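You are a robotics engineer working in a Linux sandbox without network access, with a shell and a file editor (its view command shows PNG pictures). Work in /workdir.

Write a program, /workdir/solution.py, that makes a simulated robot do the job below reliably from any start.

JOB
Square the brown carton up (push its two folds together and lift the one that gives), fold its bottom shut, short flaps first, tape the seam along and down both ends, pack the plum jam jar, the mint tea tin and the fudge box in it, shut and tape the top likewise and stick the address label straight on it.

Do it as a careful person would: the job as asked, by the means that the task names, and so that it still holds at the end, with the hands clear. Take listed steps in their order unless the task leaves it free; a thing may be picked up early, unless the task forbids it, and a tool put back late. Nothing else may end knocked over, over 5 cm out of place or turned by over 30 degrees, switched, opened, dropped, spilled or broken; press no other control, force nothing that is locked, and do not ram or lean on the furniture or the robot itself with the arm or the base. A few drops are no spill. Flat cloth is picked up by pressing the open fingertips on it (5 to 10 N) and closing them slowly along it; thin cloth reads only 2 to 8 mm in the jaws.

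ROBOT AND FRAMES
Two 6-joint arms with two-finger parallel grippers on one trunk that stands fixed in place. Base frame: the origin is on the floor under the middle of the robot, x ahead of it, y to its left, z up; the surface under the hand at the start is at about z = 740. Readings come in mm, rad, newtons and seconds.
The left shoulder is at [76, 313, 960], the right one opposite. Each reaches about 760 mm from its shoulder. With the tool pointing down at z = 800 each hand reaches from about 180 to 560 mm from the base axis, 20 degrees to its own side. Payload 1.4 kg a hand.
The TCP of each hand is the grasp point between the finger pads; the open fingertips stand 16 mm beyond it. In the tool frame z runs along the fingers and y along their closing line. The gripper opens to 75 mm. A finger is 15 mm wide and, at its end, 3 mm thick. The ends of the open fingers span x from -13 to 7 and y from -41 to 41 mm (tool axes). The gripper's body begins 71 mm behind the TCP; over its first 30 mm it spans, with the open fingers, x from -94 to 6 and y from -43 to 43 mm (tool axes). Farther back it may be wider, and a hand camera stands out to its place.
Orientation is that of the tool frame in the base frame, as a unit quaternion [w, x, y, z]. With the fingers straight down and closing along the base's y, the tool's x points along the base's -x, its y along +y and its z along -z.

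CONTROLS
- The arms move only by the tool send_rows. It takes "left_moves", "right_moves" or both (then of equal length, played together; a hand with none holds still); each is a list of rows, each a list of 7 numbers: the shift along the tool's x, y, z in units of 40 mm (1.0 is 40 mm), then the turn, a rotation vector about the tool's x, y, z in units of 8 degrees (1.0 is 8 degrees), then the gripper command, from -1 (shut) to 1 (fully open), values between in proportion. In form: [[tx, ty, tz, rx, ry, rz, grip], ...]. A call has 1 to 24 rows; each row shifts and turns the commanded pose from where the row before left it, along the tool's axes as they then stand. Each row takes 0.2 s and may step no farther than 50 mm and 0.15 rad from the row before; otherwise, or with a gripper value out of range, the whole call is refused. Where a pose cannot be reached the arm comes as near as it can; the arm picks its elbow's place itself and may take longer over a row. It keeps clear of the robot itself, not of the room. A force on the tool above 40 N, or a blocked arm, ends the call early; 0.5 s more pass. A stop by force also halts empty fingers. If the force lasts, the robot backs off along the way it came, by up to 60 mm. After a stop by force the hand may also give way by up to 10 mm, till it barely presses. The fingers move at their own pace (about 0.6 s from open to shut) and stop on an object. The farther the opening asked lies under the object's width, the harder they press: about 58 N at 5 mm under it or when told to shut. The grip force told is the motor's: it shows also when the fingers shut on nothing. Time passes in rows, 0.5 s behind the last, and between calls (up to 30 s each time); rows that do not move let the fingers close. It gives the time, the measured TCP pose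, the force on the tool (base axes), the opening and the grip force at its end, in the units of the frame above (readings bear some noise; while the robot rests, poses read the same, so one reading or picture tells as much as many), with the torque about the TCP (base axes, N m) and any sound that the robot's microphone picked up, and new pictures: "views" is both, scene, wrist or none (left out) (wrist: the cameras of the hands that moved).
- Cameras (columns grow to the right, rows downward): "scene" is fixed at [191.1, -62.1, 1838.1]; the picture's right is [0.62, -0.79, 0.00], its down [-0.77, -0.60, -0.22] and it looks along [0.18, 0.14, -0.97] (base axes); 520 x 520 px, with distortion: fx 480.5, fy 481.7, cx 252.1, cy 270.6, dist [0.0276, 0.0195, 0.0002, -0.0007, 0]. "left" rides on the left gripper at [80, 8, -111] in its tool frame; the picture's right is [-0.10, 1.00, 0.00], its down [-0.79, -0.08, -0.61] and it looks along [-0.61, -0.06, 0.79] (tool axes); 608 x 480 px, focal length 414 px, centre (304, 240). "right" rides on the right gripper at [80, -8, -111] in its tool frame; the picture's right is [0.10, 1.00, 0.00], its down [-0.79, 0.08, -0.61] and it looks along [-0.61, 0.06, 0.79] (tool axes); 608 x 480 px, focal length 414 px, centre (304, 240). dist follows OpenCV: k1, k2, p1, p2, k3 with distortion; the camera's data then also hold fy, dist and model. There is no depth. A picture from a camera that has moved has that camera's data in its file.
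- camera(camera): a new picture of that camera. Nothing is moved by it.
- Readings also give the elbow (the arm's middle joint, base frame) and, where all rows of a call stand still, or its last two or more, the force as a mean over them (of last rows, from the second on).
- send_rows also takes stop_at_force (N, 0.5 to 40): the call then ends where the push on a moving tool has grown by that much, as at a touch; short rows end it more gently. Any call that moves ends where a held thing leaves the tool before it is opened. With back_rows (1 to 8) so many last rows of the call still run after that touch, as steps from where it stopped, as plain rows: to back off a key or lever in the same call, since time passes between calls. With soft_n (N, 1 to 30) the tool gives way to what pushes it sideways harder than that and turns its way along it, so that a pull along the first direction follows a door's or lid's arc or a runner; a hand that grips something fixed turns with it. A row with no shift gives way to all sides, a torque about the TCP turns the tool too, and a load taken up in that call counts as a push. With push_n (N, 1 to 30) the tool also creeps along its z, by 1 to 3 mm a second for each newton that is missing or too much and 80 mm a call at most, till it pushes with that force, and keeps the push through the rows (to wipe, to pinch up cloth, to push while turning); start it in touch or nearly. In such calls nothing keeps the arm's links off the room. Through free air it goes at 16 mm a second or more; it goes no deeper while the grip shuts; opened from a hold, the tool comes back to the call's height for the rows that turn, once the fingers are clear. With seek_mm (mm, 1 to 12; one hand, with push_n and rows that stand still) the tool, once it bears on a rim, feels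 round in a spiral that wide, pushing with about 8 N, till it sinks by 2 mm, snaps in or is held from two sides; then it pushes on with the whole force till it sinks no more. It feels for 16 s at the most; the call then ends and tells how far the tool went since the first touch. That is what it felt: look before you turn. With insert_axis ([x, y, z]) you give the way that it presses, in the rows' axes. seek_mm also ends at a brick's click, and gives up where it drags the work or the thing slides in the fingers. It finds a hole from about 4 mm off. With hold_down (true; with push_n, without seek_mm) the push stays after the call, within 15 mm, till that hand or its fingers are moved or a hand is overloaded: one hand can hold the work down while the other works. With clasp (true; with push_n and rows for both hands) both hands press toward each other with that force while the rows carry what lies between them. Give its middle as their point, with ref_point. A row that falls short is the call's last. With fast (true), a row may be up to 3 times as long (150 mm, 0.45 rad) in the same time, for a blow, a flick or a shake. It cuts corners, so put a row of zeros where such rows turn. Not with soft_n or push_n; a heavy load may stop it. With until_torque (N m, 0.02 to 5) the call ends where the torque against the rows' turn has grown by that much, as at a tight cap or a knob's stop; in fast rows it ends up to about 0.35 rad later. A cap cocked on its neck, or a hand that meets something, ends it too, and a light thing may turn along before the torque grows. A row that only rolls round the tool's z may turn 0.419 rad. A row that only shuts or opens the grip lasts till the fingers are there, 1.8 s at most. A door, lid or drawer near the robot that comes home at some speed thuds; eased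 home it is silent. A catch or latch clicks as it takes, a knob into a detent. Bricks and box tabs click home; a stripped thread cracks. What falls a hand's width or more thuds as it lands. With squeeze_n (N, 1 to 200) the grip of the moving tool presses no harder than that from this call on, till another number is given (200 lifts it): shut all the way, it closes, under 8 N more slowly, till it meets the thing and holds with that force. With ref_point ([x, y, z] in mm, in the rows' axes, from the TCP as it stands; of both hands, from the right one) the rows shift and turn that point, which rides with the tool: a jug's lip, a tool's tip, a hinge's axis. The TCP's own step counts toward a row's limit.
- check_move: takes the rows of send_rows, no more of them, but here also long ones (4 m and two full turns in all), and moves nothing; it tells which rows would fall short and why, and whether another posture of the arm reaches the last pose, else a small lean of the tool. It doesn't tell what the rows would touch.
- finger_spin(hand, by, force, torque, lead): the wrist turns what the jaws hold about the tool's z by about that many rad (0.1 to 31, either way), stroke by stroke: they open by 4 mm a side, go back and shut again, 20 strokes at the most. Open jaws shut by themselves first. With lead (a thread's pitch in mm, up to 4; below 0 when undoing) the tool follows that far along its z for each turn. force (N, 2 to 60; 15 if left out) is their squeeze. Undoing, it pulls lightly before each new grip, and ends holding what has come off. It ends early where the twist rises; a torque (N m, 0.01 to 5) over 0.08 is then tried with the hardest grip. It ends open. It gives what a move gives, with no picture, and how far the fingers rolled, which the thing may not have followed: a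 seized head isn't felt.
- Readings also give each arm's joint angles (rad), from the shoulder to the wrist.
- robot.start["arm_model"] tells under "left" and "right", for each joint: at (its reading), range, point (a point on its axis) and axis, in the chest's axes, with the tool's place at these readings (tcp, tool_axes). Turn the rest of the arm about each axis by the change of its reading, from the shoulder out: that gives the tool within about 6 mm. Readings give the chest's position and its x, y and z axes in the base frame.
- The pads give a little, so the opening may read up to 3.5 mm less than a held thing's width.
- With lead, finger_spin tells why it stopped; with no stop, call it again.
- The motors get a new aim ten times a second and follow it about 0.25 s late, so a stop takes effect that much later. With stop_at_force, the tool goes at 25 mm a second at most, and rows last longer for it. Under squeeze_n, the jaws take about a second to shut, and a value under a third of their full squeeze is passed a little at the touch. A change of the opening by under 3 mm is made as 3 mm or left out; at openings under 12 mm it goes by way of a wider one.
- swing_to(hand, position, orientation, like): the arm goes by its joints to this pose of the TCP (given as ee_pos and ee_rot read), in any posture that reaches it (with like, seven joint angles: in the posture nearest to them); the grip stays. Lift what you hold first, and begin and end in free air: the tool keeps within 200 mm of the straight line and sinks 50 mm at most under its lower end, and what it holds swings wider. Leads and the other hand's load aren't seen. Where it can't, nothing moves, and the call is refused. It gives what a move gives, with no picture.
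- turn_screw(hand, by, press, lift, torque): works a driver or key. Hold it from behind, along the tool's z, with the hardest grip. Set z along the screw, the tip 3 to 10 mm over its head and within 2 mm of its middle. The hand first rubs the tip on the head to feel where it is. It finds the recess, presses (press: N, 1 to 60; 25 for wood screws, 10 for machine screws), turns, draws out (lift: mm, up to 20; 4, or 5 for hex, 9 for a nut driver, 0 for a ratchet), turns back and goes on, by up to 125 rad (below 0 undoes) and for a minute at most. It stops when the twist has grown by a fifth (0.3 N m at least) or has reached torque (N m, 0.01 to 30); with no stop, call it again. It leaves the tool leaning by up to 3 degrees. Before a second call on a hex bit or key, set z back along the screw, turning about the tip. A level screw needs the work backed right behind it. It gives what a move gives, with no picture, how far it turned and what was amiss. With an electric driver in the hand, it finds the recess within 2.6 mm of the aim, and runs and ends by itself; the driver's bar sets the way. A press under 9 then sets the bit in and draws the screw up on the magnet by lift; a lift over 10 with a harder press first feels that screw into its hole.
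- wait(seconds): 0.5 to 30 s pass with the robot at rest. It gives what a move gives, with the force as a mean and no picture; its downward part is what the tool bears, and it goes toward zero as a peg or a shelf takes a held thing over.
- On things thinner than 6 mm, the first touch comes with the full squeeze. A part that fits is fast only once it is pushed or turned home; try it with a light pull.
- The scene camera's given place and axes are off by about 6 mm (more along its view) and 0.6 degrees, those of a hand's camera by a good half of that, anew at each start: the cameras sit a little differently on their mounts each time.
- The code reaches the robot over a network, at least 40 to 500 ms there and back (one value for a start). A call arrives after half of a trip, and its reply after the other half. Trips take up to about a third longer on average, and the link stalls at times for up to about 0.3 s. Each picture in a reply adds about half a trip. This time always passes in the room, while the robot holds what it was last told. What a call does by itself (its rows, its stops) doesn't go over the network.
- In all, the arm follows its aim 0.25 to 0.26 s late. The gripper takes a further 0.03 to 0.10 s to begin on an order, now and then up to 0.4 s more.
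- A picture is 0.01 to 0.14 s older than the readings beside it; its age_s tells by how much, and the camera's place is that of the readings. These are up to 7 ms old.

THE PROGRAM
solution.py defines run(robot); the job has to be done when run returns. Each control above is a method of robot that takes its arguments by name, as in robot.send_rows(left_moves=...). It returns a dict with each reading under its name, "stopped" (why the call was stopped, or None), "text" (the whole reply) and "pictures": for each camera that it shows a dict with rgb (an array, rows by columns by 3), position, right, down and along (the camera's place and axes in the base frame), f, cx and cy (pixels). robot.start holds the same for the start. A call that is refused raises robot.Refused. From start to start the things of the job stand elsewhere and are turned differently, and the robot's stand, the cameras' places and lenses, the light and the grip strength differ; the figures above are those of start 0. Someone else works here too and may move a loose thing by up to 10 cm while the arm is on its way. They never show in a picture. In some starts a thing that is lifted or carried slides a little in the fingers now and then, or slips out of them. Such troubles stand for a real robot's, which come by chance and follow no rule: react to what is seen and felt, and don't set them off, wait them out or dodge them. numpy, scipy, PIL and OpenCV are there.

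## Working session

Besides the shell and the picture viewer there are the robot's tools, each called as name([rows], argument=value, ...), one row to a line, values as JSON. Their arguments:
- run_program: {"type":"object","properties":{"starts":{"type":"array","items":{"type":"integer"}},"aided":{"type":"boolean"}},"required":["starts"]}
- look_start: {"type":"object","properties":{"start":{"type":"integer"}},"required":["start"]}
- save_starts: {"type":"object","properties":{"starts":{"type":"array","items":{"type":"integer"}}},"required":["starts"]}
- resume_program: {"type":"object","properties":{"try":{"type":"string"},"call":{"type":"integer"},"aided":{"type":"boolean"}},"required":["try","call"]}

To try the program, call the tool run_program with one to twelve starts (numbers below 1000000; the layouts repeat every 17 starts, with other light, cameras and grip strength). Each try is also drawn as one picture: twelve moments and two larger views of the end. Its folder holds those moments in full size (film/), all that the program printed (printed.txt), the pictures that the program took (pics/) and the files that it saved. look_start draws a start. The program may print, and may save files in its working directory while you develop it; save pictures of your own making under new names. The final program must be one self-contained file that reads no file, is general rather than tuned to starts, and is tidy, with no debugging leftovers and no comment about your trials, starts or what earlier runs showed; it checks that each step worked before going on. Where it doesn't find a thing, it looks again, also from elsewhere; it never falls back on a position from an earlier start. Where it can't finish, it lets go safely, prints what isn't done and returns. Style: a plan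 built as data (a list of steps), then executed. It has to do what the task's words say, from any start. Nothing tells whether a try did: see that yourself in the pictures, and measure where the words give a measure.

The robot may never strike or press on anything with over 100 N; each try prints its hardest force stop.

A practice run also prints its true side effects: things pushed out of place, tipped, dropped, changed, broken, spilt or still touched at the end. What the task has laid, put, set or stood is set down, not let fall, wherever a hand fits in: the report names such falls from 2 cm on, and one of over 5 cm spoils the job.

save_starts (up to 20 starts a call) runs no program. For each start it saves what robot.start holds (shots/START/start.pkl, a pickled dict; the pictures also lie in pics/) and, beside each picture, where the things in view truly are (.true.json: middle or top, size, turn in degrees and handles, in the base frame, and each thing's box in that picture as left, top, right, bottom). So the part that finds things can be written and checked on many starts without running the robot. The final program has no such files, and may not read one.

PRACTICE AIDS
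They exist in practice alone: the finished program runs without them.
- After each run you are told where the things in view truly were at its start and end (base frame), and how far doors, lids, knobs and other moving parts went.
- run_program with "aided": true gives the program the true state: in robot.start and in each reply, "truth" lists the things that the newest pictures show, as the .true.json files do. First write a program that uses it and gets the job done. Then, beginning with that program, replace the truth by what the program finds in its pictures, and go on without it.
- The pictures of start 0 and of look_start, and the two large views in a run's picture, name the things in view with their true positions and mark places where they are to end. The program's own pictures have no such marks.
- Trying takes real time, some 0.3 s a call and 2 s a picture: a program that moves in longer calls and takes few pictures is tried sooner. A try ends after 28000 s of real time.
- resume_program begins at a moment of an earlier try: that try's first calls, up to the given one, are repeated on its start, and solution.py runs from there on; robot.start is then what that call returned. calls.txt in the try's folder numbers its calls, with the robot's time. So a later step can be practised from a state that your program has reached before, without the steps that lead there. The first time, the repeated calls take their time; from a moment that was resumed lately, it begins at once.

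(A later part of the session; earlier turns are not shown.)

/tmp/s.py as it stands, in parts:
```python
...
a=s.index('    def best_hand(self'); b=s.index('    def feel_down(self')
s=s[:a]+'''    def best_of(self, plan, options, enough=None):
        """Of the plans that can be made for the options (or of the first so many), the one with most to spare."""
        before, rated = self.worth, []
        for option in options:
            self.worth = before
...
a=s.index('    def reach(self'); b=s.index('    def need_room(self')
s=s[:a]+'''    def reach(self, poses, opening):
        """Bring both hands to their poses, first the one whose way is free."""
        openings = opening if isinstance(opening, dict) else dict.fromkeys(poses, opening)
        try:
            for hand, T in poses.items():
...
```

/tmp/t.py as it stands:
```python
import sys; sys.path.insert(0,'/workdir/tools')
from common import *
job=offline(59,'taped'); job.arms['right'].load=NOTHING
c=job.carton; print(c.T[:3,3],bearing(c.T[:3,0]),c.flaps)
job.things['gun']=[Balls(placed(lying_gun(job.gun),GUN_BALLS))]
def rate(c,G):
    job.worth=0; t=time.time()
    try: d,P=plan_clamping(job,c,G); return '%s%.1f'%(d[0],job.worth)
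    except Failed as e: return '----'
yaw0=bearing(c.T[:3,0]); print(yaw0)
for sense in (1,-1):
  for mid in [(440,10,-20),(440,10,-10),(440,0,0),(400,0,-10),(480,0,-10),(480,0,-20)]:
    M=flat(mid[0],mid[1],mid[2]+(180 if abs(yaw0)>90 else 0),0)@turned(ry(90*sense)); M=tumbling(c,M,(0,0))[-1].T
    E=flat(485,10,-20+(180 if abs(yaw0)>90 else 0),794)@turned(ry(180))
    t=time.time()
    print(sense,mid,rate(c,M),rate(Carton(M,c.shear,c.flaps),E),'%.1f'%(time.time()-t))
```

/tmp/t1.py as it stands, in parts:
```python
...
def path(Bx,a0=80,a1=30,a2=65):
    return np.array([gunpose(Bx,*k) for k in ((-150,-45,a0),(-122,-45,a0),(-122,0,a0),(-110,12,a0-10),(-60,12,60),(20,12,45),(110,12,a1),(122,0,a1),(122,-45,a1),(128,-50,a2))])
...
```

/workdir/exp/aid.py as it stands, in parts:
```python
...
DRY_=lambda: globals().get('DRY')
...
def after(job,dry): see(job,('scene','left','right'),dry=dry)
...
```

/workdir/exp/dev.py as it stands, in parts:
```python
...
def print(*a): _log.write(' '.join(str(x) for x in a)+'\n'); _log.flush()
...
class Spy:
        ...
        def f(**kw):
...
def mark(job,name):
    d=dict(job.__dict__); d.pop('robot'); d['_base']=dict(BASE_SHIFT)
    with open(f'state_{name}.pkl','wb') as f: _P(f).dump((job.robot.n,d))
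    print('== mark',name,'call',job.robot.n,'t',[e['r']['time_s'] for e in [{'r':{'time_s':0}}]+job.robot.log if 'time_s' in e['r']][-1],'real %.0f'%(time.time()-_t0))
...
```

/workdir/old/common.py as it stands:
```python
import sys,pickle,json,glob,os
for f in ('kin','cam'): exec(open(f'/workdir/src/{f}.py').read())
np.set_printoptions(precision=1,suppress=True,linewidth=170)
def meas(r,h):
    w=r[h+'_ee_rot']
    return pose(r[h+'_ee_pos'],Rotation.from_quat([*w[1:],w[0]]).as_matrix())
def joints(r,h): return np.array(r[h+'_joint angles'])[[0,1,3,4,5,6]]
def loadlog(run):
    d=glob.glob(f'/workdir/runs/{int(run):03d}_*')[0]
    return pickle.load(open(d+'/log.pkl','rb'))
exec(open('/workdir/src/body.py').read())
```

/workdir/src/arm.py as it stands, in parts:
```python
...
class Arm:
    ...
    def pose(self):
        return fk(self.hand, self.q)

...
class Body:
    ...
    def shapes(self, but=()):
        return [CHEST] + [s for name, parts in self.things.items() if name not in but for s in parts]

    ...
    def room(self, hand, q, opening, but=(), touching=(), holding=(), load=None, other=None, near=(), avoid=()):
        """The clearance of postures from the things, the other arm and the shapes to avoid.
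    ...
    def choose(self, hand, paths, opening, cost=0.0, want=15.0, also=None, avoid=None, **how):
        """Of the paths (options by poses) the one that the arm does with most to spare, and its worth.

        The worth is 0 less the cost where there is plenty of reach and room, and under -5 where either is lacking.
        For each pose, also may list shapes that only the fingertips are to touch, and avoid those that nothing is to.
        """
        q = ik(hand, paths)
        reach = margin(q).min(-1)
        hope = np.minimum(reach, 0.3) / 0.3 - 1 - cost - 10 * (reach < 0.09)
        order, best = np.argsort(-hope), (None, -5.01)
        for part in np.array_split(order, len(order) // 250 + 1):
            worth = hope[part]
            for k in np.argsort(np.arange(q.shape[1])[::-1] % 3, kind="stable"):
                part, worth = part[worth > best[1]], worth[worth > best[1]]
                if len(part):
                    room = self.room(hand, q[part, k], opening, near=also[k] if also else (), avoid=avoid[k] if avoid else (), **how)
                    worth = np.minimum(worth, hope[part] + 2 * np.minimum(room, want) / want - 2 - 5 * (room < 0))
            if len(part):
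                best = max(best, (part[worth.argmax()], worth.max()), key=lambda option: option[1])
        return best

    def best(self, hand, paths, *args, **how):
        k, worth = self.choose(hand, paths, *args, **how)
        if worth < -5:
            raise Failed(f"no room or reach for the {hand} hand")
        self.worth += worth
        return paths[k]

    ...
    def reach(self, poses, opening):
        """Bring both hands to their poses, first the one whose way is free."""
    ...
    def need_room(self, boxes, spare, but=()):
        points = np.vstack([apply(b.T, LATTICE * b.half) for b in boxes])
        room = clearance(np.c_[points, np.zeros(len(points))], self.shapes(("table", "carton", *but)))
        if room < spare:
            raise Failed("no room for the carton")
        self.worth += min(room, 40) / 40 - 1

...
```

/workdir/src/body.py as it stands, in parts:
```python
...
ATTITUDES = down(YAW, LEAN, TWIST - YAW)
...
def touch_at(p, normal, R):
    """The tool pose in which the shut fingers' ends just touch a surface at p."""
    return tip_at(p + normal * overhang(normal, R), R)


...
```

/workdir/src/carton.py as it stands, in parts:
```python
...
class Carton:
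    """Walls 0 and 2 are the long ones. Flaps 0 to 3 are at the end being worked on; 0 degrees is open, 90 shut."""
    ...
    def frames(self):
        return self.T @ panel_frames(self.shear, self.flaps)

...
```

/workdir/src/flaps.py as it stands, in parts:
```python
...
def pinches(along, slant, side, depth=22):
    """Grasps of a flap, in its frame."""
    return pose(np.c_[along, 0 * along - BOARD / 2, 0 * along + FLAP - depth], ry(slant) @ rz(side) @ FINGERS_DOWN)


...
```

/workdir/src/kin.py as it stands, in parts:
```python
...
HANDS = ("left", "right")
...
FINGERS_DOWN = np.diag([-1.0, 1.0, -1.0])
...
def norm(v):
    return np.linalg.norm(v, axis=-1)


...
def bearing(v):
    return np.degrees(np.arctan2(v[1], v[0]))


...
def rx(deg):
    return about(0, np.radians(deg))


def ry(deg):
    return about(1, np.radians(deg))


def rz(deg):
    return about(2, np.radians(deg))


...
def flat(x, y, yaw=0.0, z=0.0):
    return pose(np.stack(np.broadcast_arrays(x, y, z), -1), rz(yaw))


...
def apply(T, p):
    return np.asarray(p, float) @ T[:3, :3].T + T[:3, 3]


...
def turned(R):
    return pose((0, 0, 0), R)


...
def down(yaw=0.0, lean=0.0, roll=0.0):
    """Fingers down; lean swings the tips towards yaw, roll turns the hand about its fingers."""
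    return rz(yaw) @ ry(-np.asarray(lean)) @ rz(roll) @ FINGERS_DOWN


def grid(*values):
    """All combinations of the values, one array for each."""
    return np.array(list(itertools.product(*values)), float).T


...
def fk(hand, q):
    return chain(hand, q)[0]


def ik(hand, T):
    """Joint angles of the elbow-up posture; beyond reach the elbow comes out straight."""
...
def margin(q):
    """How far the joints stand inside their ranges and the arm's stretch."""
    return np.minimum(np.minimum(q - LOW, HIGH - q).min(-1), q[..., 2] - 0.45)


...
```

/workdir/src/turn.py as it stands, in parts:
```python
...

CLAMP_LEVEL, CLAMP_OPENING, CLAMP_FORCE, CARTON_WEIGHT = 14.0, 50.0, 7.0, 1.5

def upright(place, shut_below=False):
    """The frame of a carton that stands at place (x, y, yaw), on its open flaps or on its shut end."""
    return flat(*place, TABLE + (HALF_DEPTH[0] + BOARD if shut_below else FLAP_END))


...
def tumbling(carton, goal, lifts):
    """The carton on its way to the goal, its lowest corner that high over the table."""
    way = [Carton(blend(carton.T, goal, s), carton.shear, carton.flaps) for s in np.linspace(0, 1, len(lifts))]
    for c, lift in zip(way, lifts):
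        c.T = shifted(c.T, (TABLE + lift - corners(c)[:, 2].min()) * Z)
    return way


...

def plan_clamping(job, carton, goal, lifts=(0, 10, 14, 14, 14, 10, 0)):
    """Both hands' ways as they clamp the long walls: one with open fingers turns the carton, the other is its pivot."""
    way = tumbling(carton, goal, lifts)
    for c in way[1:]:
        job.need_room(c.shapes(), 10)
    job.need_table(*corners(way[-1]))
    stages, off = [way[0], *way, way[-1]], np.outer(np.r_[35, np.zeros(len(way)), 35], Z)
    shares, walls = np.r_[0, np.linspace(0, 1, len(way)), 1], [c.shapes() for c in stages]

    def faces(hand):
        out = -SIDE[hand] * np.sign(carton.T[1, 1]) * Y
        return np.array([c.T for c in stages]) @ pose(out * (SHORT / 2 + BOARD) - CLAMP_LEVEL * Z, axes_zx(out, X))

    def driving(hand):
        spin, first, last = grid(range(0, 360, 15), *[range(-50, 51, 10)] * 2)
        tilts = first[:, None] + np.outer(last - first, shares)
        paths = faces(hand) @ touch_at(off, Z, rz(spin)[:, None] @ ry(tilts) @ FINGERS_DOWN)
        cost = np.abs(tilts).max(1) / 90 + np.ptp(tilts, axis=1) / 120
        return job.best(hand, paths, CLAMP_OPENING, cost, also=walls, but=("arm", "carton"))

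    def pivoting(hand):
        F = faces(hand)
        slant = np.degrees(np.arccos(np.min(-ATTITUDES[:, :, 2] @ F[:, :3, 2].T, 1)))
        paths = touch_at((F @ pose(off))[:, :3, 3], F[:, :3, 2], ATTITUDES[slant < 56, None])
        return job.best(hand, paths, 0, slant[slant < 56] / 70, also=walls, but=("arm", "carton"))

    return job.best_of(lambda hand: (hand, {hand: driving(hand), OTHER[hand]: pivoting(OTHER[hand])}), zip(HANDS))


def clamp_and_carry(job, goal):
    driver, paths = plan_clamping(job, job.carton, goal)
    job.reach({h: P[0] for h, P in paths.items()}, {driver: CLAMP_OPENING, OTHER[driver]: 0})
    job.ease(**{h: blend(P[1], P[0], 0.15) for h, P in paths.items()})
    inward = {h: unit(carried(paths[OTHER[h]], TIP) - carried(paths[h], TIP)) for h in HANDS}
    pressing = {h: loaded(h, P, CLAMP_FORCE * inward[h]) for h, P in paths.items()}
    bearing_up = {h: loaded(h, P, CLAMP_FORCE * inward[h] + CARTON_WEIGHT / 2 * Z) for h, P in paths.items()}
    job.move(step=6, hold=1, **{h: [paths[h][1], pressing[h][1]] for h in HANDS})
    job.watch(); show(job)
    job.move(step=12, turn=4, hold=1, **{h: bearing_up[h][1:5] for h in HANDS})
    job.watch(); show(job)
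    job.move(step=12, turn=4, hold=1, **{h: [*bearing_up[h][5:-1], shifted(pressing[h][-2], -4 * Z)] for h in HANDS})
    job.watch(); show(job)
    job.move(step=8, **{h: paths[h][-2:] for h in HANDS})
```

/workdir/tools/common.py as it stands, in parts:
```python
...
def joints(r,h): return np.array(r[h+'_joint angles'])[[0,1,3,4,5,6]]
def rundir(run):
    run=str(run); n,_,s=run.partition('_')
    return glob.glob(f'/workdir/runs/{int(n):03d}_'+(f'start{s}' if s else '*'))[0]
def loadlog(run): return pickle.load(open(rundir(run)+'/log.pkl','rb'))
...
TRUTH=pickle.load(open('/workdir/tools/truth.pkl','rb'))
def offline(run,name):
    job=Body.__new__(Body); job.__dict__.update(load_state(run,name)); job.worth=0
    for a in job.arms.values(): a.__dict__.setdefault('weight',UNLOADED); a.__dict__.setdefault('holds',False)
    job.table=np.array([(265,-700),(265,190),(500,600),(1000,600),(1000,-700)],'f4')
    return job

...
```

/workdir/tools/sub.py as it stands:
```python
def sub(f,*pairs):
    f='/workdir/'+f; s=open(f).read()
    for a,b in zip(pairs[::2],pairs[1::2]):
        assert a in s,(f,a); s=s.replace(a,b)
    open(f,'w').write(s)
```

```bash
cd /workdir && python3 - <<'E'
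import sys; sys.path.insert(0,'/workdir/tools')
from common import *
job=offline(60,'gundown'); c=job.carton
for run,key in ((69,'go:'),(67,'go:'),(64,'go:'),(68,'main:')):
  by={e['n']:e for e in loadlog(run)}; last=None
  for l in open(rundir(run)+'/trace.txt'):
    w=l.split(); n=int(w[0])
    if key not in l: continue
    o=[]
    for h in HANDS:
        if f' {h[0]} [' not in l: continue
        T=fk(h,joints(by[n]['r'],h)+job.arms[h].offset)
        o.append((h[0],(T[:3,2]*100).round().astype(int).tolist(),'x',(T[:3,0]*100).round().astype(int).tolist()))
    k=np.array([x[1]+x[3] for x in o])
    if last is None or k.shape!=last.shape or abs(k-last).max()>9: print(run,n,o)
    last=k
E
```

```text
69 309 [('l', [-11, -93, -36], 'x', [-55, -25, 80]), ('r', [24, 96, -15], 'x', [-52, 0, -86])]
69 319 [('l', [18, -89, -42], 'x', [-70, -42, 58]), ('r', [21, 97, -12], 'x', [-43, -2, -90])]
69 329 [('l', [-11, -91, -39], 'x', [-40, -32, 86]), ('r', [9, 97, -24], 'x', [-60, -14, -79])]
69 341 [('l', [15, -98, -11], 'x', [95, 18, -26]), ('r', [20, 96, -21], 'x', [-93, 25, 25])]
67 311 [('l', [-10, -93, -36], 'x', [-94, 20, -26]), ('r', [21, 95, -22], 'x', [-82, 4, -57])]
67 324 [('l', [-9, -95, -31], 'x', [-94, -3, 35]), ('r', [25, 95, -17], 'x', [5, -18, -98])]
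64 325 [('l', [-1, -94, -33], 'x', [-16, -33, 93]), ('r', [-6, 94, -34], 'x', [-73, -27, -63])]
68 308 [('r', [23, 96, -17], 'x', [-54, -2, -84])]
68 322 [('r', [8, 92, -39], 'x', [-57, -28, -77])]
68 330 [('r', [16, 95, -26], 'x', [-82, 27, 50])]
68 338 [('r', [15, 96, -26], 'x', [83, -26, -50])]
68 347 [('l', [36, -26, -90], 'x', [50, 87, -5])]
68 353 [('l', [14, -25, -96], 'x', [-48, 83, -29])]
```

```bash
cd /workdir && python3 - <<'E'
import sys; sys.path.insert(0,'tools')
from sub import sub
sub('src/turn.py','''        spin, first, last = grid(range(0, 360, 15), *[range(-50, 51, 10)] * 2)
        tilts = first[:, None] + np.outer(last - first, shares)
        paths = faces(hand) @ touch_at(off, Z, rz(spin)[:, None] @ ry(tilts) @ FINGERS_DOWN)
        cost = np.abs(tilts).max(1) / 90 + np.ptp(tilts, axis=1) / 120
''','''        spin, *keys = grid(range(0, 360, 15), *[(-40, -26, -14, -7, 0, 7, 14, 26, 40)] * 3)
        tilts = np.array(keys).T @ [np.interp(shares, (0, 0.5, 1), k) for k in np.eye(3)]
        paths = faces(hand) @ touch_at(off, Z, rz(spin)[:, None] @ ry(tilts) @ FINGERS_DOWN)
        cost = np.abs(tilts).max(1) / 90 + np.ptp(tilts, axis=1) / 120 + 30 * np.maximum(-paths[..., 2, 2].min(1) - CLAMP_DIP, 0)
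''','''        slant = np.degrees(np.arccos(np.min(-ATTITUDES[:, :, 2] @ F[:, :3, 2].T, 1)))
        paths = touch_at((F @ pose(off))[:, :3, 3], F[:, :3, 2], ATTITUDES[slant < 56, None])
        return job.best(hand, paths, 0, slant[slant < 56] / 70, also=walls, but=("arm", "carton"))
''','''        slant, dip, roll = grid(range(-48, 49, 6), (0, 5, 8, 11), range(-180, 180, 20))
        R = down(bearing(-F[:, :3, 2].mean(0)) + slant, 90 - dip, roll)
        paths = touch_at((F @ pose(off))[:, :3, 3], F[:, :3, 2], R[:, None])
        return job.best(hand, paths, 0, abs(slant) / 70 + dip / 60, also=walls, but=("arm", "carton"))
''',"CLAMP_LEVEL, CLAMP_OPENING,","CLAMP_DIP = 0.19  # fingers that point down more steeply slide on a wall\nCLAMP_LEVEL, CLAMP_OPENING,")
E
sed -i 's/for mid in .*:/for mid in [(440,10,-20),(440,10,-10),(440,0,0),(480,0,0),(480,0,-10),(480,0,-20),(520,0,-10),(480,-40,-10),(480,40,-10)]:/' /tmp/t.py; python3 /tmp/t.py
```

```text
[440.4  28.6 865.9] -19.065041159851358 [90.3 90.  90.3 90.   0.7 -0.   1.6  1.3]
-19.065041159851358
1 (440, 10, -20) r-2.0 r-5.3 1.3
1 (440, 10, -10) r-2.1 r-3.4 1.1
1 (440, 0, 0) l-2.6 ---- 1.2
1 (480, 0, 0) l-2.6 ---- 1.1
1 (480, 0, -10) r-3.0 ---- 0.9
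1 (480, 0, -20) r-2.0 r-3.4 1.0
1 (520, 0, -10) r-2.0 ---- 0.9
1 (480, -40, -10) r-5.2 ---- 0.9
1 (480, 40, -10) r-1.7 r-2.9 1.0
-1 (440, 10, -20) r-1.8 ---- 0.9
-1 (440, 10, -10) r-2.1 r-5.6 1.4
-1 (440, 0, 0) r-3.6 l-3.8 1.4
-1 (480, 0, 0) r-3.5 l-4.6 1.2
-1 (480, 0, -10) r-4.0 ---- 0.9
-1 (480, 0, -20) r-2.0 ---- 1.2
-1 (520, 0, -10) r-3.6 ---- 0.9
-1 (480, -40, -10) r-3.9 ---- 0.9
-1 (480, 40, -10) r-1.9 ---- 0.9
```

```bash
cd /workdir && cat > /tmp/t.py <<'E'
import sys; sys.path.insert(0,'/workdir/tools')
from common import *
import common
job=offline(60,'gundown')
c=job.carton
def rate(c,G):
    job.worth=0; t=time.time()
    try: d,P=plan_clamping(job,c,G); return '%s%.1f'%(d[0],job.worth)
    except Failed as e: return '----'
for level in (30,44,60):
 common.CLAMP_LEVEL=level; print('level',level)
 for sense in (1,-1):
  o=[]
  for mid in [(440,10,-20),(440,10,-10),(440,0,0),(480,0,-20),(480,40,-20),(480,40,-10)]:
    M=flat(*mid,0)@turned(ry(90*sense)); M=tumbling(c,M,(0,0))[-1].T
    E=flat(485,10,-20,794)@turned(ry(180))
    o.append(rate(Carton(M,c.shear,c.flaps),E))
  print(sense,o)
E
python3 /tmp/t.py
```

```text
level 30
1 ['r-5.4', 'r-1.8', 'r-4.1', 'r-1.9', 'r-2.0', 'r-1.4']
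-1 ['r-2.0', 'r-3.0', 'l-3.1', 'r-2.0', 'r-2.0', 'r-2.0']
level 44
1 ['r-3.3', 'r-1.8', 'r-2.0', 'r-2.0', 'r-2.2', 'r-1.4']
-1 ['r-2.6', 'r-3.8', 'r-2.6', 'r-2.6', 'r-2.5', 'r-2.4']
level 60
1 ['r-2.8', 'r-1.8', 'r-1.3', 'r-2.8', 'r-2.8', 'r-1.4']
-1 ['r-1.2', 'r-1.9', 'r-2.1', 'r-1.2', 'r-1.2', 'r-1.3']
```

```bash
cd /workdir && python3 - <<'E'
import sys; sys.path.insert(0,'tools')
from sub import sub
sub('src/arm.py','reach = margin(q).min(-1)','reach = margin(q - self.arms[hand].offset).min(-1)')
E
cat > /tmp/t.py <<'E'
import sys; sys.path.insert(0,'/workdir/tools')
from common import *
import common
job=offline(60,'gundown')
c=job.carton
print([np.degrees(a.offset) for a in job.arms.values()])
def psu(job, carton, goal,k):
    way = tumbling(carton, goal, (0, 5, 15, 20, 20, 15, 0))
    for c in way[1:]:
        job.need_room(c.shapes(), 10)
    along, slant, side, first, last = grid((-35, 0, 35) if k%2 else (-70,-35,0,35,70), range(-60, 61, 10), (0, 180), (0,-8, -16, -24), (-8, 0, 8, 14))
    cost = abs(along) / 100 + abs(slant) / 120 + abs(first) / 40 + abs(last) / 20
    grasp = pinches(along, slant, side)
    bends = np.outer((1, 0.6, 0.2, 0, 0, 0, 0), first) + np.outer((0, 0, 0, 0, 0.3, 0.7, 1), last)
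    poses = [c.frames()[k] @ turned(rx(-b)) @ grasp for c, b in zip(way, bends)]
    poses[0] = pose((way[0].frames()[k] @ grasp)[:, :3, 3], poses[0][:, :3, :3])
    paths = np.stack([poses[0] @ pose(-60 * Z), *poses, poses[-1] @ pose(-60 * Z)], 1)
    walls = [c.shapes(but=(k,)) for c in (way[0], *way, way[-1])]
    o=[]
    for hand in HANDS:
        i,w=job.choose(hand, paths, 40, cost, also=walls, but=("arm", "carton"))
        if w>-5: o.append('%d%s%.1f(%d %d %d %d)'%(k,hand[0],w,along[i],slant[i],first[i],last[i]))
    return o
for mid in [(440,10,-20),(480,0,-20),(480,40,-20),(480,40,-10),(520,20,-20)]:
    M=flat(*mid,0)@turned(ry(90)); M=tumbling(c,M,(0,0))[-1].T
    job.worth=0
    try: plan_clamping(job,c,M); w='%.1f'%job.worth
    except Failed: w='--'
    C=Carton(M@turned(rx(180)),90,(0,0,0,0,90,90,90,90))
    for end in [(485,10,-20),(440,10,-20)]:
        print(mid,w,end,sum([psu(job,C,upright(end,True),k) for k in (4,5,6,7)],[]))
E
python3 /tmp/t.py
```

```text
[array([-0. ,  0. ,  0.6, -4. , -0.5,  1.8]), array([ 0.1,  0.6,  0. ,  2.9, -0.5,  0.9])]
(440, 10, -20) -2.1 (485, 10, -20) ['7l-1.4(0 10 -8 -8)']
(440, 10, -20) -2.1 (440, 10, -20) []
(480, 0, -20) -2.1 (485, 10, -20) ['7l-1.4(0 10 -8 -8)']
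(480, 0, -20) -2.1 (440, 10, -20) ['4r-2.1(-35 -20 0 0)']
(480, 40, -20) -2.1 (485, 10, -20) ['7l-1.3(0 10 -8 -8)']
(480, 40, -20) -2.1 (440, 10, -20) ['7l-1.3(0 10 -8 -8)']
(480, 40, -10) -2.1 (485, 10, -20) ['4r-2.8(-70 -10 0 0)', '6l-1.7(35 40 -24 0)']
(480, 40, -10) -2.1 (440, 10, -20) ['4r-2.3(-35 -10 0 0)', '6l-1.7(35 40 -24 0)']
(520, 20, -20) -2.1 (485, 10, -20) ['6r-2.2(35 10 0 14)', '7l-1.2(0 10 -8 -8)']
(520, 20, -20) -2.1 (440, 10, -20) ['6r-1.4(35 10 0 8)', '7l-1.3(0 10 -8 -8)']
```

```bash
cd /workdir && python3 - <<'E'
import sys; sys.path.insert(0,'tools')
from sub import sub
sub('src/turn.py','def plan_clamping(job, carton, goal, lifts=(0, 10, 14, 14, 14, 10, 0)):','def plan_clamping(job, carton, goal, level, lifts=(0, 10, 14, 14, 14, 10, 0)):','- CLAMP_LEVEL * Z','- level * Z',
'def clamp_and_carry(job, goal):\n    driver, paths = plan_clamping(job, job.carton, goal)','def clamp_and_carry(job, goal, level):\n    driver, paths = plan_clamping(job, job.carton, goal, level)',"CLAMP_LEVEL, CLAMP_OPENING, CLAMP_FORCE, CARTON_WEIGHT = 14.0, ","CLAMP_OPENING, CLAMP_FORCE, CARTON_WEIGHT = ",
"    job.reach({h: P[0] for h, P in paths.items()}, {driver","    print('#',driver,[(h,margin(ik(h,P)-job.arms[h].offset).round(2).min(),job.room(h,ik(h,P),50*(h==driver),but=('arm','carton')).min().round(),np.degrees(ik(h,P[[1,4,7]])[:,3:]).round().tolist()) for h,P in paths.items()])\n    job.reach({h: P[0] for h, P in paths.items()}, {driver")
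E
cat > exp/u1.py <<'E'
RESUME=('60','gundown')
def main(job):
    c=job.carton
    M=tumbling(c,flat(480,40,-10,0)@turned(ry(90)),(0,0))[-1].T
    clamp_and_carry(job,M,20)
    if DRY_(): job.carton=Carton(M,c.shear,c.flaps); job.things['carton']=job.carton.shapes()
    else: after(job,None)
    mark(job,'quarter')
    clamp_and_carry(job,flat(485,10,-20,794)@turned(ry(180)),34)
    after(job,job.carton); mark(job,'turned')
E
tools/b exp/u1.py
```

```text
resume 060_start10 call 303
# right [('right', np.float64(0.16), np.float64(24.0), [[-69.0, 46.0, -29.0], [-51.0, 27.0, 14.0], [-74.0, 15.0, 68.0]]), ('left', np.float64(0.31), np.float64(36.0), [[-60.0, 26.0, 23.0], [-47.0, 25.0, 22.0], [-55.0, 24.0, 21.0]])]
# right [('right', np.float64(0.09), np.float64(20.0), [[-80.0, 33.0, -40.0], [-68.0, 27.0, 6.0], [-55.0, 17.0, 38.0]]), ('left', np.float64(0.29), np.float64(17.0), [[-57.0, 23.0, 20.0], [-48.0, 25.0, 22.0], [-56.0, 28.0, 24.0]])]
```

resume_program(try="060_start10", call=303, aided=true)

```text
start 10: the program ran to its end; ended at 634 s after 31 calls; force stops 0; side effects: none; picture: runs/070_start10/film.png
truly, at the start (base frame, mm): brown carton middle [449.0, 54.0, 742.0], turned -93.0 degrees; plum jam jar middle [568.0, 406.0, 778.0], turned -66.0 degrees; brown carton inside top [404.0, 57.0, 818.0], turned -93.0 degrees; mint tea tin middle [611.0, 310.0, 779.0], turned -66.0 degrees; fudge box middle [513.0, 320.0, 764.0], turned -64.0 degrees; address label middle [485.0, -311.0, 815.0], turned -96.0 degrees; brown carton back bottom flap middle [352.0, -91.0, 751.0], turned to 0.0 degrees (shut 90.0, open 0.0); brown carton back wall middle [441.0, -95.0, 751.0], turned to 178.0 degrees (shut 90.0, open 0.0); brown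 carton front bottom flap middle [360.0, 59.0, 742.0], turned to 0.0 degrees (shut 90.0, open 0.0); brown carton left bottom flap middle [366.0, 94.0, 748.0], turned to 0.0 degrees (shut 90.0, open 0.0); brown carton left wall middle [451.0, 89.0, 748.0], turned to 2.0 degrees (shut 90.0, open 0.0); brown carton back top flap middle [530.0, -100.0, 751.0], turned to 0.0 degrees (shut 90.0, open 0.0); brown carton front top flap middle [538.0, 50.0, 742.0], turned to 0.0 degrees (shut 90.0, open 0.0); brown carton left top flap middle [536.0, 85.0, 748.0], turned to 0.0 degrees (shut 90.0, open 0.0); label feeder middle [511.0, -314.0, 777.0], turned -96.0 degrees
truly, at the end (base frame, mm): brown carton middle [464.0, -65.0, 792.0], turned 161.0 degrees; plum jam jar middle [568.0, 406.0, 778.0], turned -66.0 degrees; brown carton inside top [489.0, 7.0, 748.0], turned 161.0 degrees; mint tea tin middle [611.0, 310.0, 779.0], turned -66.0 degrees; fudge box middle [513.0, 320.0, 764.0], turned -64.0 degrees; address label middle [485.0, -311.0, 815.0], turned -96.0 degrees; brown carton back wall middle [514.0, 80.0, 792.0], turned to 90.2 degrees (shut 90.0, open 0.0); brown carton back top flap middle [514.0, 80.0, 881.0], turned to 0.9 degrees (shut 90.0, open 0.0); brown carton front top flap middle [465.0, -65.0, 881.0], turned to 1.0 degrees (shut 90.0, open 0.0); brown carton front bottom flap middle [477.0, -29.0, 742.0], turned to 90.3 degrees (shut 90.0, open 0.0); brown carton back bottom flap middle [502.0, 44.0, 742.0], turned to 90.3 degrees (shut 90.0, open 0.0); brown carton right bottom flap middle [419.0, 31.0, 746.0], turned to 89.9 degrees (shut 90.0, open 0.0); brown carton right top flap middle [384.0, 43.0, 877.0], turned to 1.3 degrees (shut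 90.0, open 0.0); brown carton right wall middle [383.0, 44.0, 792.0], turned to 89.8 degrees (shut 90.0, open 0.0); brown carton left bottom flap middle [559.0, -16.0, 746.0], turned to 90.0 degrees (shut 90.0, open 0.0); brown carton left wall middle [595.0, -29.0, 792.0], turned to 89.8 degrees (shut 90.0, open 0.0)
truly, parts that move: brown carton back bottom flap turns from 90 (shut) to 0 (open) degrees: 0 at the start, 0 to 90.3 on the way, 90.3 at the end; brown carton back wall turns from 90 (shut) to 0 (open) degrees: 178 at the start, 90.2 to 178 on the way, 90.2 at the end; brown carton front bottom flap turns from 90 (shut) to 0 (open) degrees: 0 at the start, 0 to 90.3 on the way, 90.3 at the end; brown carton left bottom flap turns from 90 (shut) to 0 (open) degrees: 0 at the start, 0 to 90 on the way, 90 at the end; brown carton left wall turns from 90 (shut) to 0 (open) degrees: 2 at the start, 2 to 89.8 on the way, 89.8 at the end; brown carton back top flap turns from 90 (shut) to 0 (open) degrees: 0 at the start, 0 to 0.9 on the way, 0.9 at the end; brown carton front top flap turns from 90 (shut) to 0 (open) degrees: 0 at the start, 0 to 1 on the way, 1 at the end; brown carton left top flap turns from 90 (shut) to 0 (open) degrees: 0 at the start, 0 to 1.3 on the way, 1.3 at the end
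```

```bash
cd /workdir && cat $(tools/last)/out.txt
```

```text
# right [('right', np.float64(0.16), np.float64(24.0), [[-69.0, 46.0, -29.0], [-51.0, 27.0, 14.0], [-74.0, 15.0, 68.0]]), ('left', np.float64(0.31), np.float64(36.0), [[-60.0, 26.0, 23.0], [-47.0, 25.0, 22.0], [-55.0, 24.0, 21.0]])]
   311 T [440.   28.5 866.5] z [  1.   1. 100.] x [ 95. -33.  -0.] sh 89.8 fl [90 90 90 90  0  0  1  1]
   311 l tip [463.6 104.5 846.3] e [19.8 16.4 -0.6] [ 1.5 -1.9  5.3] F [-1.8 -5.9  0.5] w 0.0
   311 r tip [414.5 -43.9 851.8] e [ -1.4 -10.5 -12.6] [-1.5  3.1 -2. ] F [2.1 5.4 0.1] w 49.8
   313 T [462.7  33.1 920.4] z [68. -7. 73.] x [ 70. -24. -68.] sh 89.8 fl [90 90 90 90  0  0  0  1]
   313 l tip [463.1 112.4 904.8] e [15.7 14.5 -7.1] [ 1.8 -0.5  4.7] F [-1.2 -5.1  2.8] w 0.0
   313 r tip [433.  -39.8 917.3] e [  4.8 -10.4  -4.5] [-0.5  0.9 -1.6] F [ 1.   6.7 -0.2] w 49.8
   315 T [485.4  37.3 855.2] z [ 99. -13.   0.] x [   0.   -1. -100.] sh 89.8 fl [90 90 90 90  0  1  0  1]
   315 l tip [474.6 118.9 864.7] e [19.2 13.7 13. ] [ 0.6 -5.1  3.1] F [-1.  -5.5 -3. ] w 0.0
   315 r tip [456.7 -35.6 857. ] e [  7.6 -12.9   4.4] [ 0.1 -1.  -0.9] F [0.1 7.1 0.4] w 49.8
   319 T [483.4  36.9 853.8] z [ 99. -15.   0.] x [   0.    0. -100.] sh 89.8 fl [90 90 90 90  0  1  0  1]
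== mark quarter call 319 t 611.8 real 40
# right [('right', np.float64(0.12), np.float64(12.0), [[-78.0, 30.0, -40.0], [-68.0, 26.0, 6.0], [-55.0, 17.0, 38.0]]), ('left', np.float64(0.31), np.float64(17.0), [[-58.0, 24.0, 22.0], [-48.0, 26.0, 23.0], [-57.0, 28.0, 25.0]])]
   326 T [482.6  36.3 854. ] z [ 99. -15.  -0.] x [  -0.    0. -100.] sh 89.8 fl [90 90 90 90  0  1  0  1]
   326 l tip [458.3 120.1 854.8] e [14.  14.9 -0.6] [ 0.9 -0.9  4.2] F [-0.7 -6.1 -0.6] w 0.0
   326 r tip [436.7 -33.8 856.2] e [  5.3 -10.8  -6.2] [-0.7  1.6 -2.5] F [ 0.9  5.7 -0.1] w 49.8
   328 T [485.5  21.5 870.6] z [-69.  15.  70.] x [-68.  19. -71.] sh 90.2 fl [ 0  1  0  1 90 90 90 90]
   328 l tip [477.7 105.1 905.6] e [17.1 16.6  4.2] [ 1.2 -2.1  4.8] F [-1.3 -6.   0.4] w 0.0
   328 r tip [441.9 -47.4 894.6] e [-0.  -9.8 -8.4] [-0.5  2.4 -1.1] F [1.6 6.3 0.3] w 50.0
   330 T [489.3   7.9 792.8] z [ -0.   0. 100.] x [-95.  32.  -0.] sh 90.2 fl [ 0  1  1  1 90 90 90 90]
   330 l tip [514.4  83.1 840.8] e [26.6 17.7 16.5] [ 0.5 -5.   5. ] F [-2.1 -5.6 -2.3] w 0.0
   330 r tip [462.1 -64.5 828.8] e [-1.5 -8.9  0.6] [0.5 0.7 0.2] F [ 1.4  5.5 -1. ] w 49.8
   334 T [489.    7.4 792.8] z [ -0.   0. 100.] x [-95.  32.  -0.] sh 90.2 fl [ 0  1  1  1 90 89 90 90]
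== mark turned call 334 t 633.5 real 74
```

```bash
cd /workdir && cat > /tmp/t.py <<'E'
import sys; sys.path.insert(0,'/workdir/tools')
from common import *
import common
k0=list(TRUTH)[0]; print(type(TRUTH),k0,type(TRUTH[k0]))
for s in TRUTH:
    t=TRUTH[s]; o=[]
    for n in ('plum jam jar','mint tea tin','fudge box','gift tray'):
        if n in t: c=np.array(t[n]['centre']); o.append('%s(%d,%d r%d b%d y%d)'%(n[0],c[0],c[1],norm(c[:2]-(60,300)),bearing(c[:2]-(60,300)),t[n]['yaw']))
    print(s,*o)
job=offline(70,'turned'); c=job.carton; T=c.T@turned(rz(180)) if c.T[0,0]<0 else c.T
for z in (800,778):
  print('z',z)
  for x in range(0,91,10):
    row=[]
    for y in (-35,-28,0,28,35):
        yaw,lean=grid(range(-30,31,6),range(0,71,4))
        P=pose(apply(T,(x,y,0))*(1,1,0)+z*Z,down(bearing(T[:3,0])+yaw,lean))
        q=ik('left',P); ok=(margin(q)>0.06); room=job.room('left',q,62,but=('arm',))
        ok2=ok&(room>0)
        row.append('%3d..%3d (%2d)'%(lean[ok2].min(),lean[ok2].max(),room[ok].max()) if ok2.any() else '         (%2d)'%room[ok].max())
    print(x,*row)
E
python3 /tmp/t.py
```

```text
<class 'dict'> 0 <class 'dict'>
0 p(562,210 r510 b-10 y177) m(457,216 r405 b-11 y177) f(512,298 r452 b0 y179) g(509,253 r451 b-5 y177)
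1 p(619,331 r559 b3 y-176) m(515,325 r455 b3 y-176) f(559,413 r511 b12 y-174) g(562,368 r506 b7 y-176)
2 p(590,291 r530 b0 y120) m(537,382 r483 b9 y120) f(635,381 r580 b8 y122)
3 p(590,258 r531 b-4 y178) m(485,262 r426 b-5 y178) f(538,345 r480 b5 y-180) g(536,300 r476 b0 y178)
4 p(444,467 r418 b23 y-49) m(513,389 r461 b11 y-49) f(416,370 r362 b11 y-47) g(450,400 r402 b14 y-49)
5 p(629,470 r593 b16 y-42) m(707,399 r654 b8 y-42) f(613,370 r557 b7 y-40) g(643,403 r592 b10 y-42)
6 p(514,402 r465 b12 y101) m(494,505 r479 b25 y101) f(587,472 r554 b18 y103) g(543,463 r509 b18 y101)
7 p(443,323 r383 b3 y57) m(499,412 r453 b14 y57) f(544,324 r484 b2 y59) g(506,348 r448 b6 y57)
8 p(616,450 r575 b15 y-108) m(583,350 r525 b5 y-108) f(518,424 r474 b15 y-106)
9 p(471,364 r415 b8 y102) m(450,467 r424 b23 y102) f(543,435 r501 b15 y104) g(499,426 r456 b16 y102)
10 p(568,406 r518 b11 y-66) m(611,310 r551 b1 y-66) f(513,320 r453 b2 y-64)
11 p(564,-176 r693 b-43 y98) m(550,-72 r615 b-37 y98) f(641,-111 r711 b-35 y100)
12 p(600,461 r563 b16 y-44) m(676,388 r622 b8 y-44) f(581,362 r524 b6 y-42)
13 p(533,-53 r590 b-36 y-49) m(602,-132 r693 b-38 y-49) f(505,-150 r632 b-45 y-47) g(539,-120 r637 b-41 y-49)
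14 p(442,366 r387 b9 y87) m(449,470 r424 b23 y87) f(531,415 r484 b13 y89) g(486,418 r442 b15 y87)
15 p(383,449 r355 b24 y-59) m(438,359 r382 b8 y-59) f(339,357 r284 b11 y-57) g(377,381 r327 b14 y-59)
16 p(617,356 r559 b5 y-118) m(567,263 r508 b-4 y-118) f(516,348 r458 b6 y-116) g(556,326 r496 b3 y-118)
z 800
0          (-11)          (-9)          (-1)          (-9)          (-11)
10          (-12)          (-9)          (-2)          (-9)          (-12)
20          (-11)          (-10)          (-3)          (-9)          (-11)
30          (-9)          (-5)          ( 0)          (-5)          (-9)
40          (-9)          (-2)  32.. 32 ( 0)          (-2)          (-8)
50          (-9)          (-2)  32.. 60 ( 3)          (-2)          (-5)
60          (-5)          (-2)  40.. 60 ( 8)  64.. 64 ( 1)          (-5)
70          (-5)          (-2)  44.. 64 (14)  64.. 64 ( 1)          (-5)
80          (-5)          (-3)  52.. 64 (10)          (-1)          (-5)
90          (-6)          (-4)  56.. 60 ( 0)          (-4)          (-5)
z 778
0          (-11)          (-9)          (-1)          (-9)          (-11)
10          (-12)          (-9)          (-5)          (-9)          (-12)
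20          (-12)          (-10)          (-1)          (-9)          (-12)
30          (-10)          (-9)          ( 0)          (-6)          (-10)
40          (-10)          (-5)  32.. 32 ( 0)          (-5)          (-10)
50          (-10)          (-5)  32.. 52 ( 3)          (-5)          (-8)
60          (-10)          (-5)  40.. 56 ( 8)          (-5)          (-8)
70          (-10)          (-5)  44.. 56 (12)          (-5)          (-8)
80          (-9)          (-7)  52.. 56 ( 5)          (-6)          (-8)
90          (-11)          (-8)  56.. 56 ( 0)          (-6)          (-11)
```

```bash
cd /workdir; ls; wc -l src/*.py exp/*.py tools/*; cat src/ORDER; cat tools/b
```

```text
__pycache__
exp
old
pics
runs
shots
solution.py
src
start0
tools
   309 src/arm.py
   171 src/body.py
   119 src/calib.py
    55 src/cam.py
    47 src/carton.py
    82 src/fit.py
   180 src/flaps.py
    88 src/gun.py
   212 src/kin.py
   159 src/square.py
    35 src/survey.py
   100 src/tape.py
    96 src/turn.py
    63 exp/aid.py
   121 exp/base.py
    25 exp/c1.py
    72 exp/dev.py
    65 exp/e1.py
    31 exp/e2.py
    20 exp/e3.py
    24 exp/e4.py
    16 exp/e5.py
    12 exp/e6.py
    25 exp/e7.py
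    20 exp/e8.py
    17 exp/e9.py
     8 exp/f1.py
    13 exp/g1.py
    19 exp/g2.py
    21 exp/p1.py
    14 exp/p2.py
    16 exp/p3.py
    32 exp/q1.py
    23 exp/q2.py
    21 exp/q3.py
    37 exp/q4.py
    35 exp/q5.py
    12 exp/q6.py
     6 exp/q7.py
     3 exp/s1.py
     9 exp/t1.py
     8 exp/t2.py
    12 exp/t3.py
     0 exp/tapeaid.py
    10 exp/u1.py
    18 exp/u2.py
    27 exp/u3.py
     2 tools/b
    54 tools/ba.py
     4 tools/build.sh
    24 tools/calcheck.py
    43 tools/common.py
    18 tools/crop.py
    34 tools/dry
     2 tools/last
    17 tools/mont.py
    18 tools/ortho.py
    14 tools/rel.py
     5 tools/sub.py
    10 tools/tips.py
    73 tools/truth.pkl
  2826 total
src/kin.py src/cam.py src/body.py src/arm.py src/calib.py src/fit.py src/carton.py src/survey.py src/square.py
src/gun.py
src/turn.py
src/flaps.py
src/tape.py
#!/bin/bash
cd /workdir; cat $(cat src/ORDER) exp/dev.py exp/aid.py exp/tapeaid.py $1 > solution.py; python3 tools/dry ${2:-4}
```

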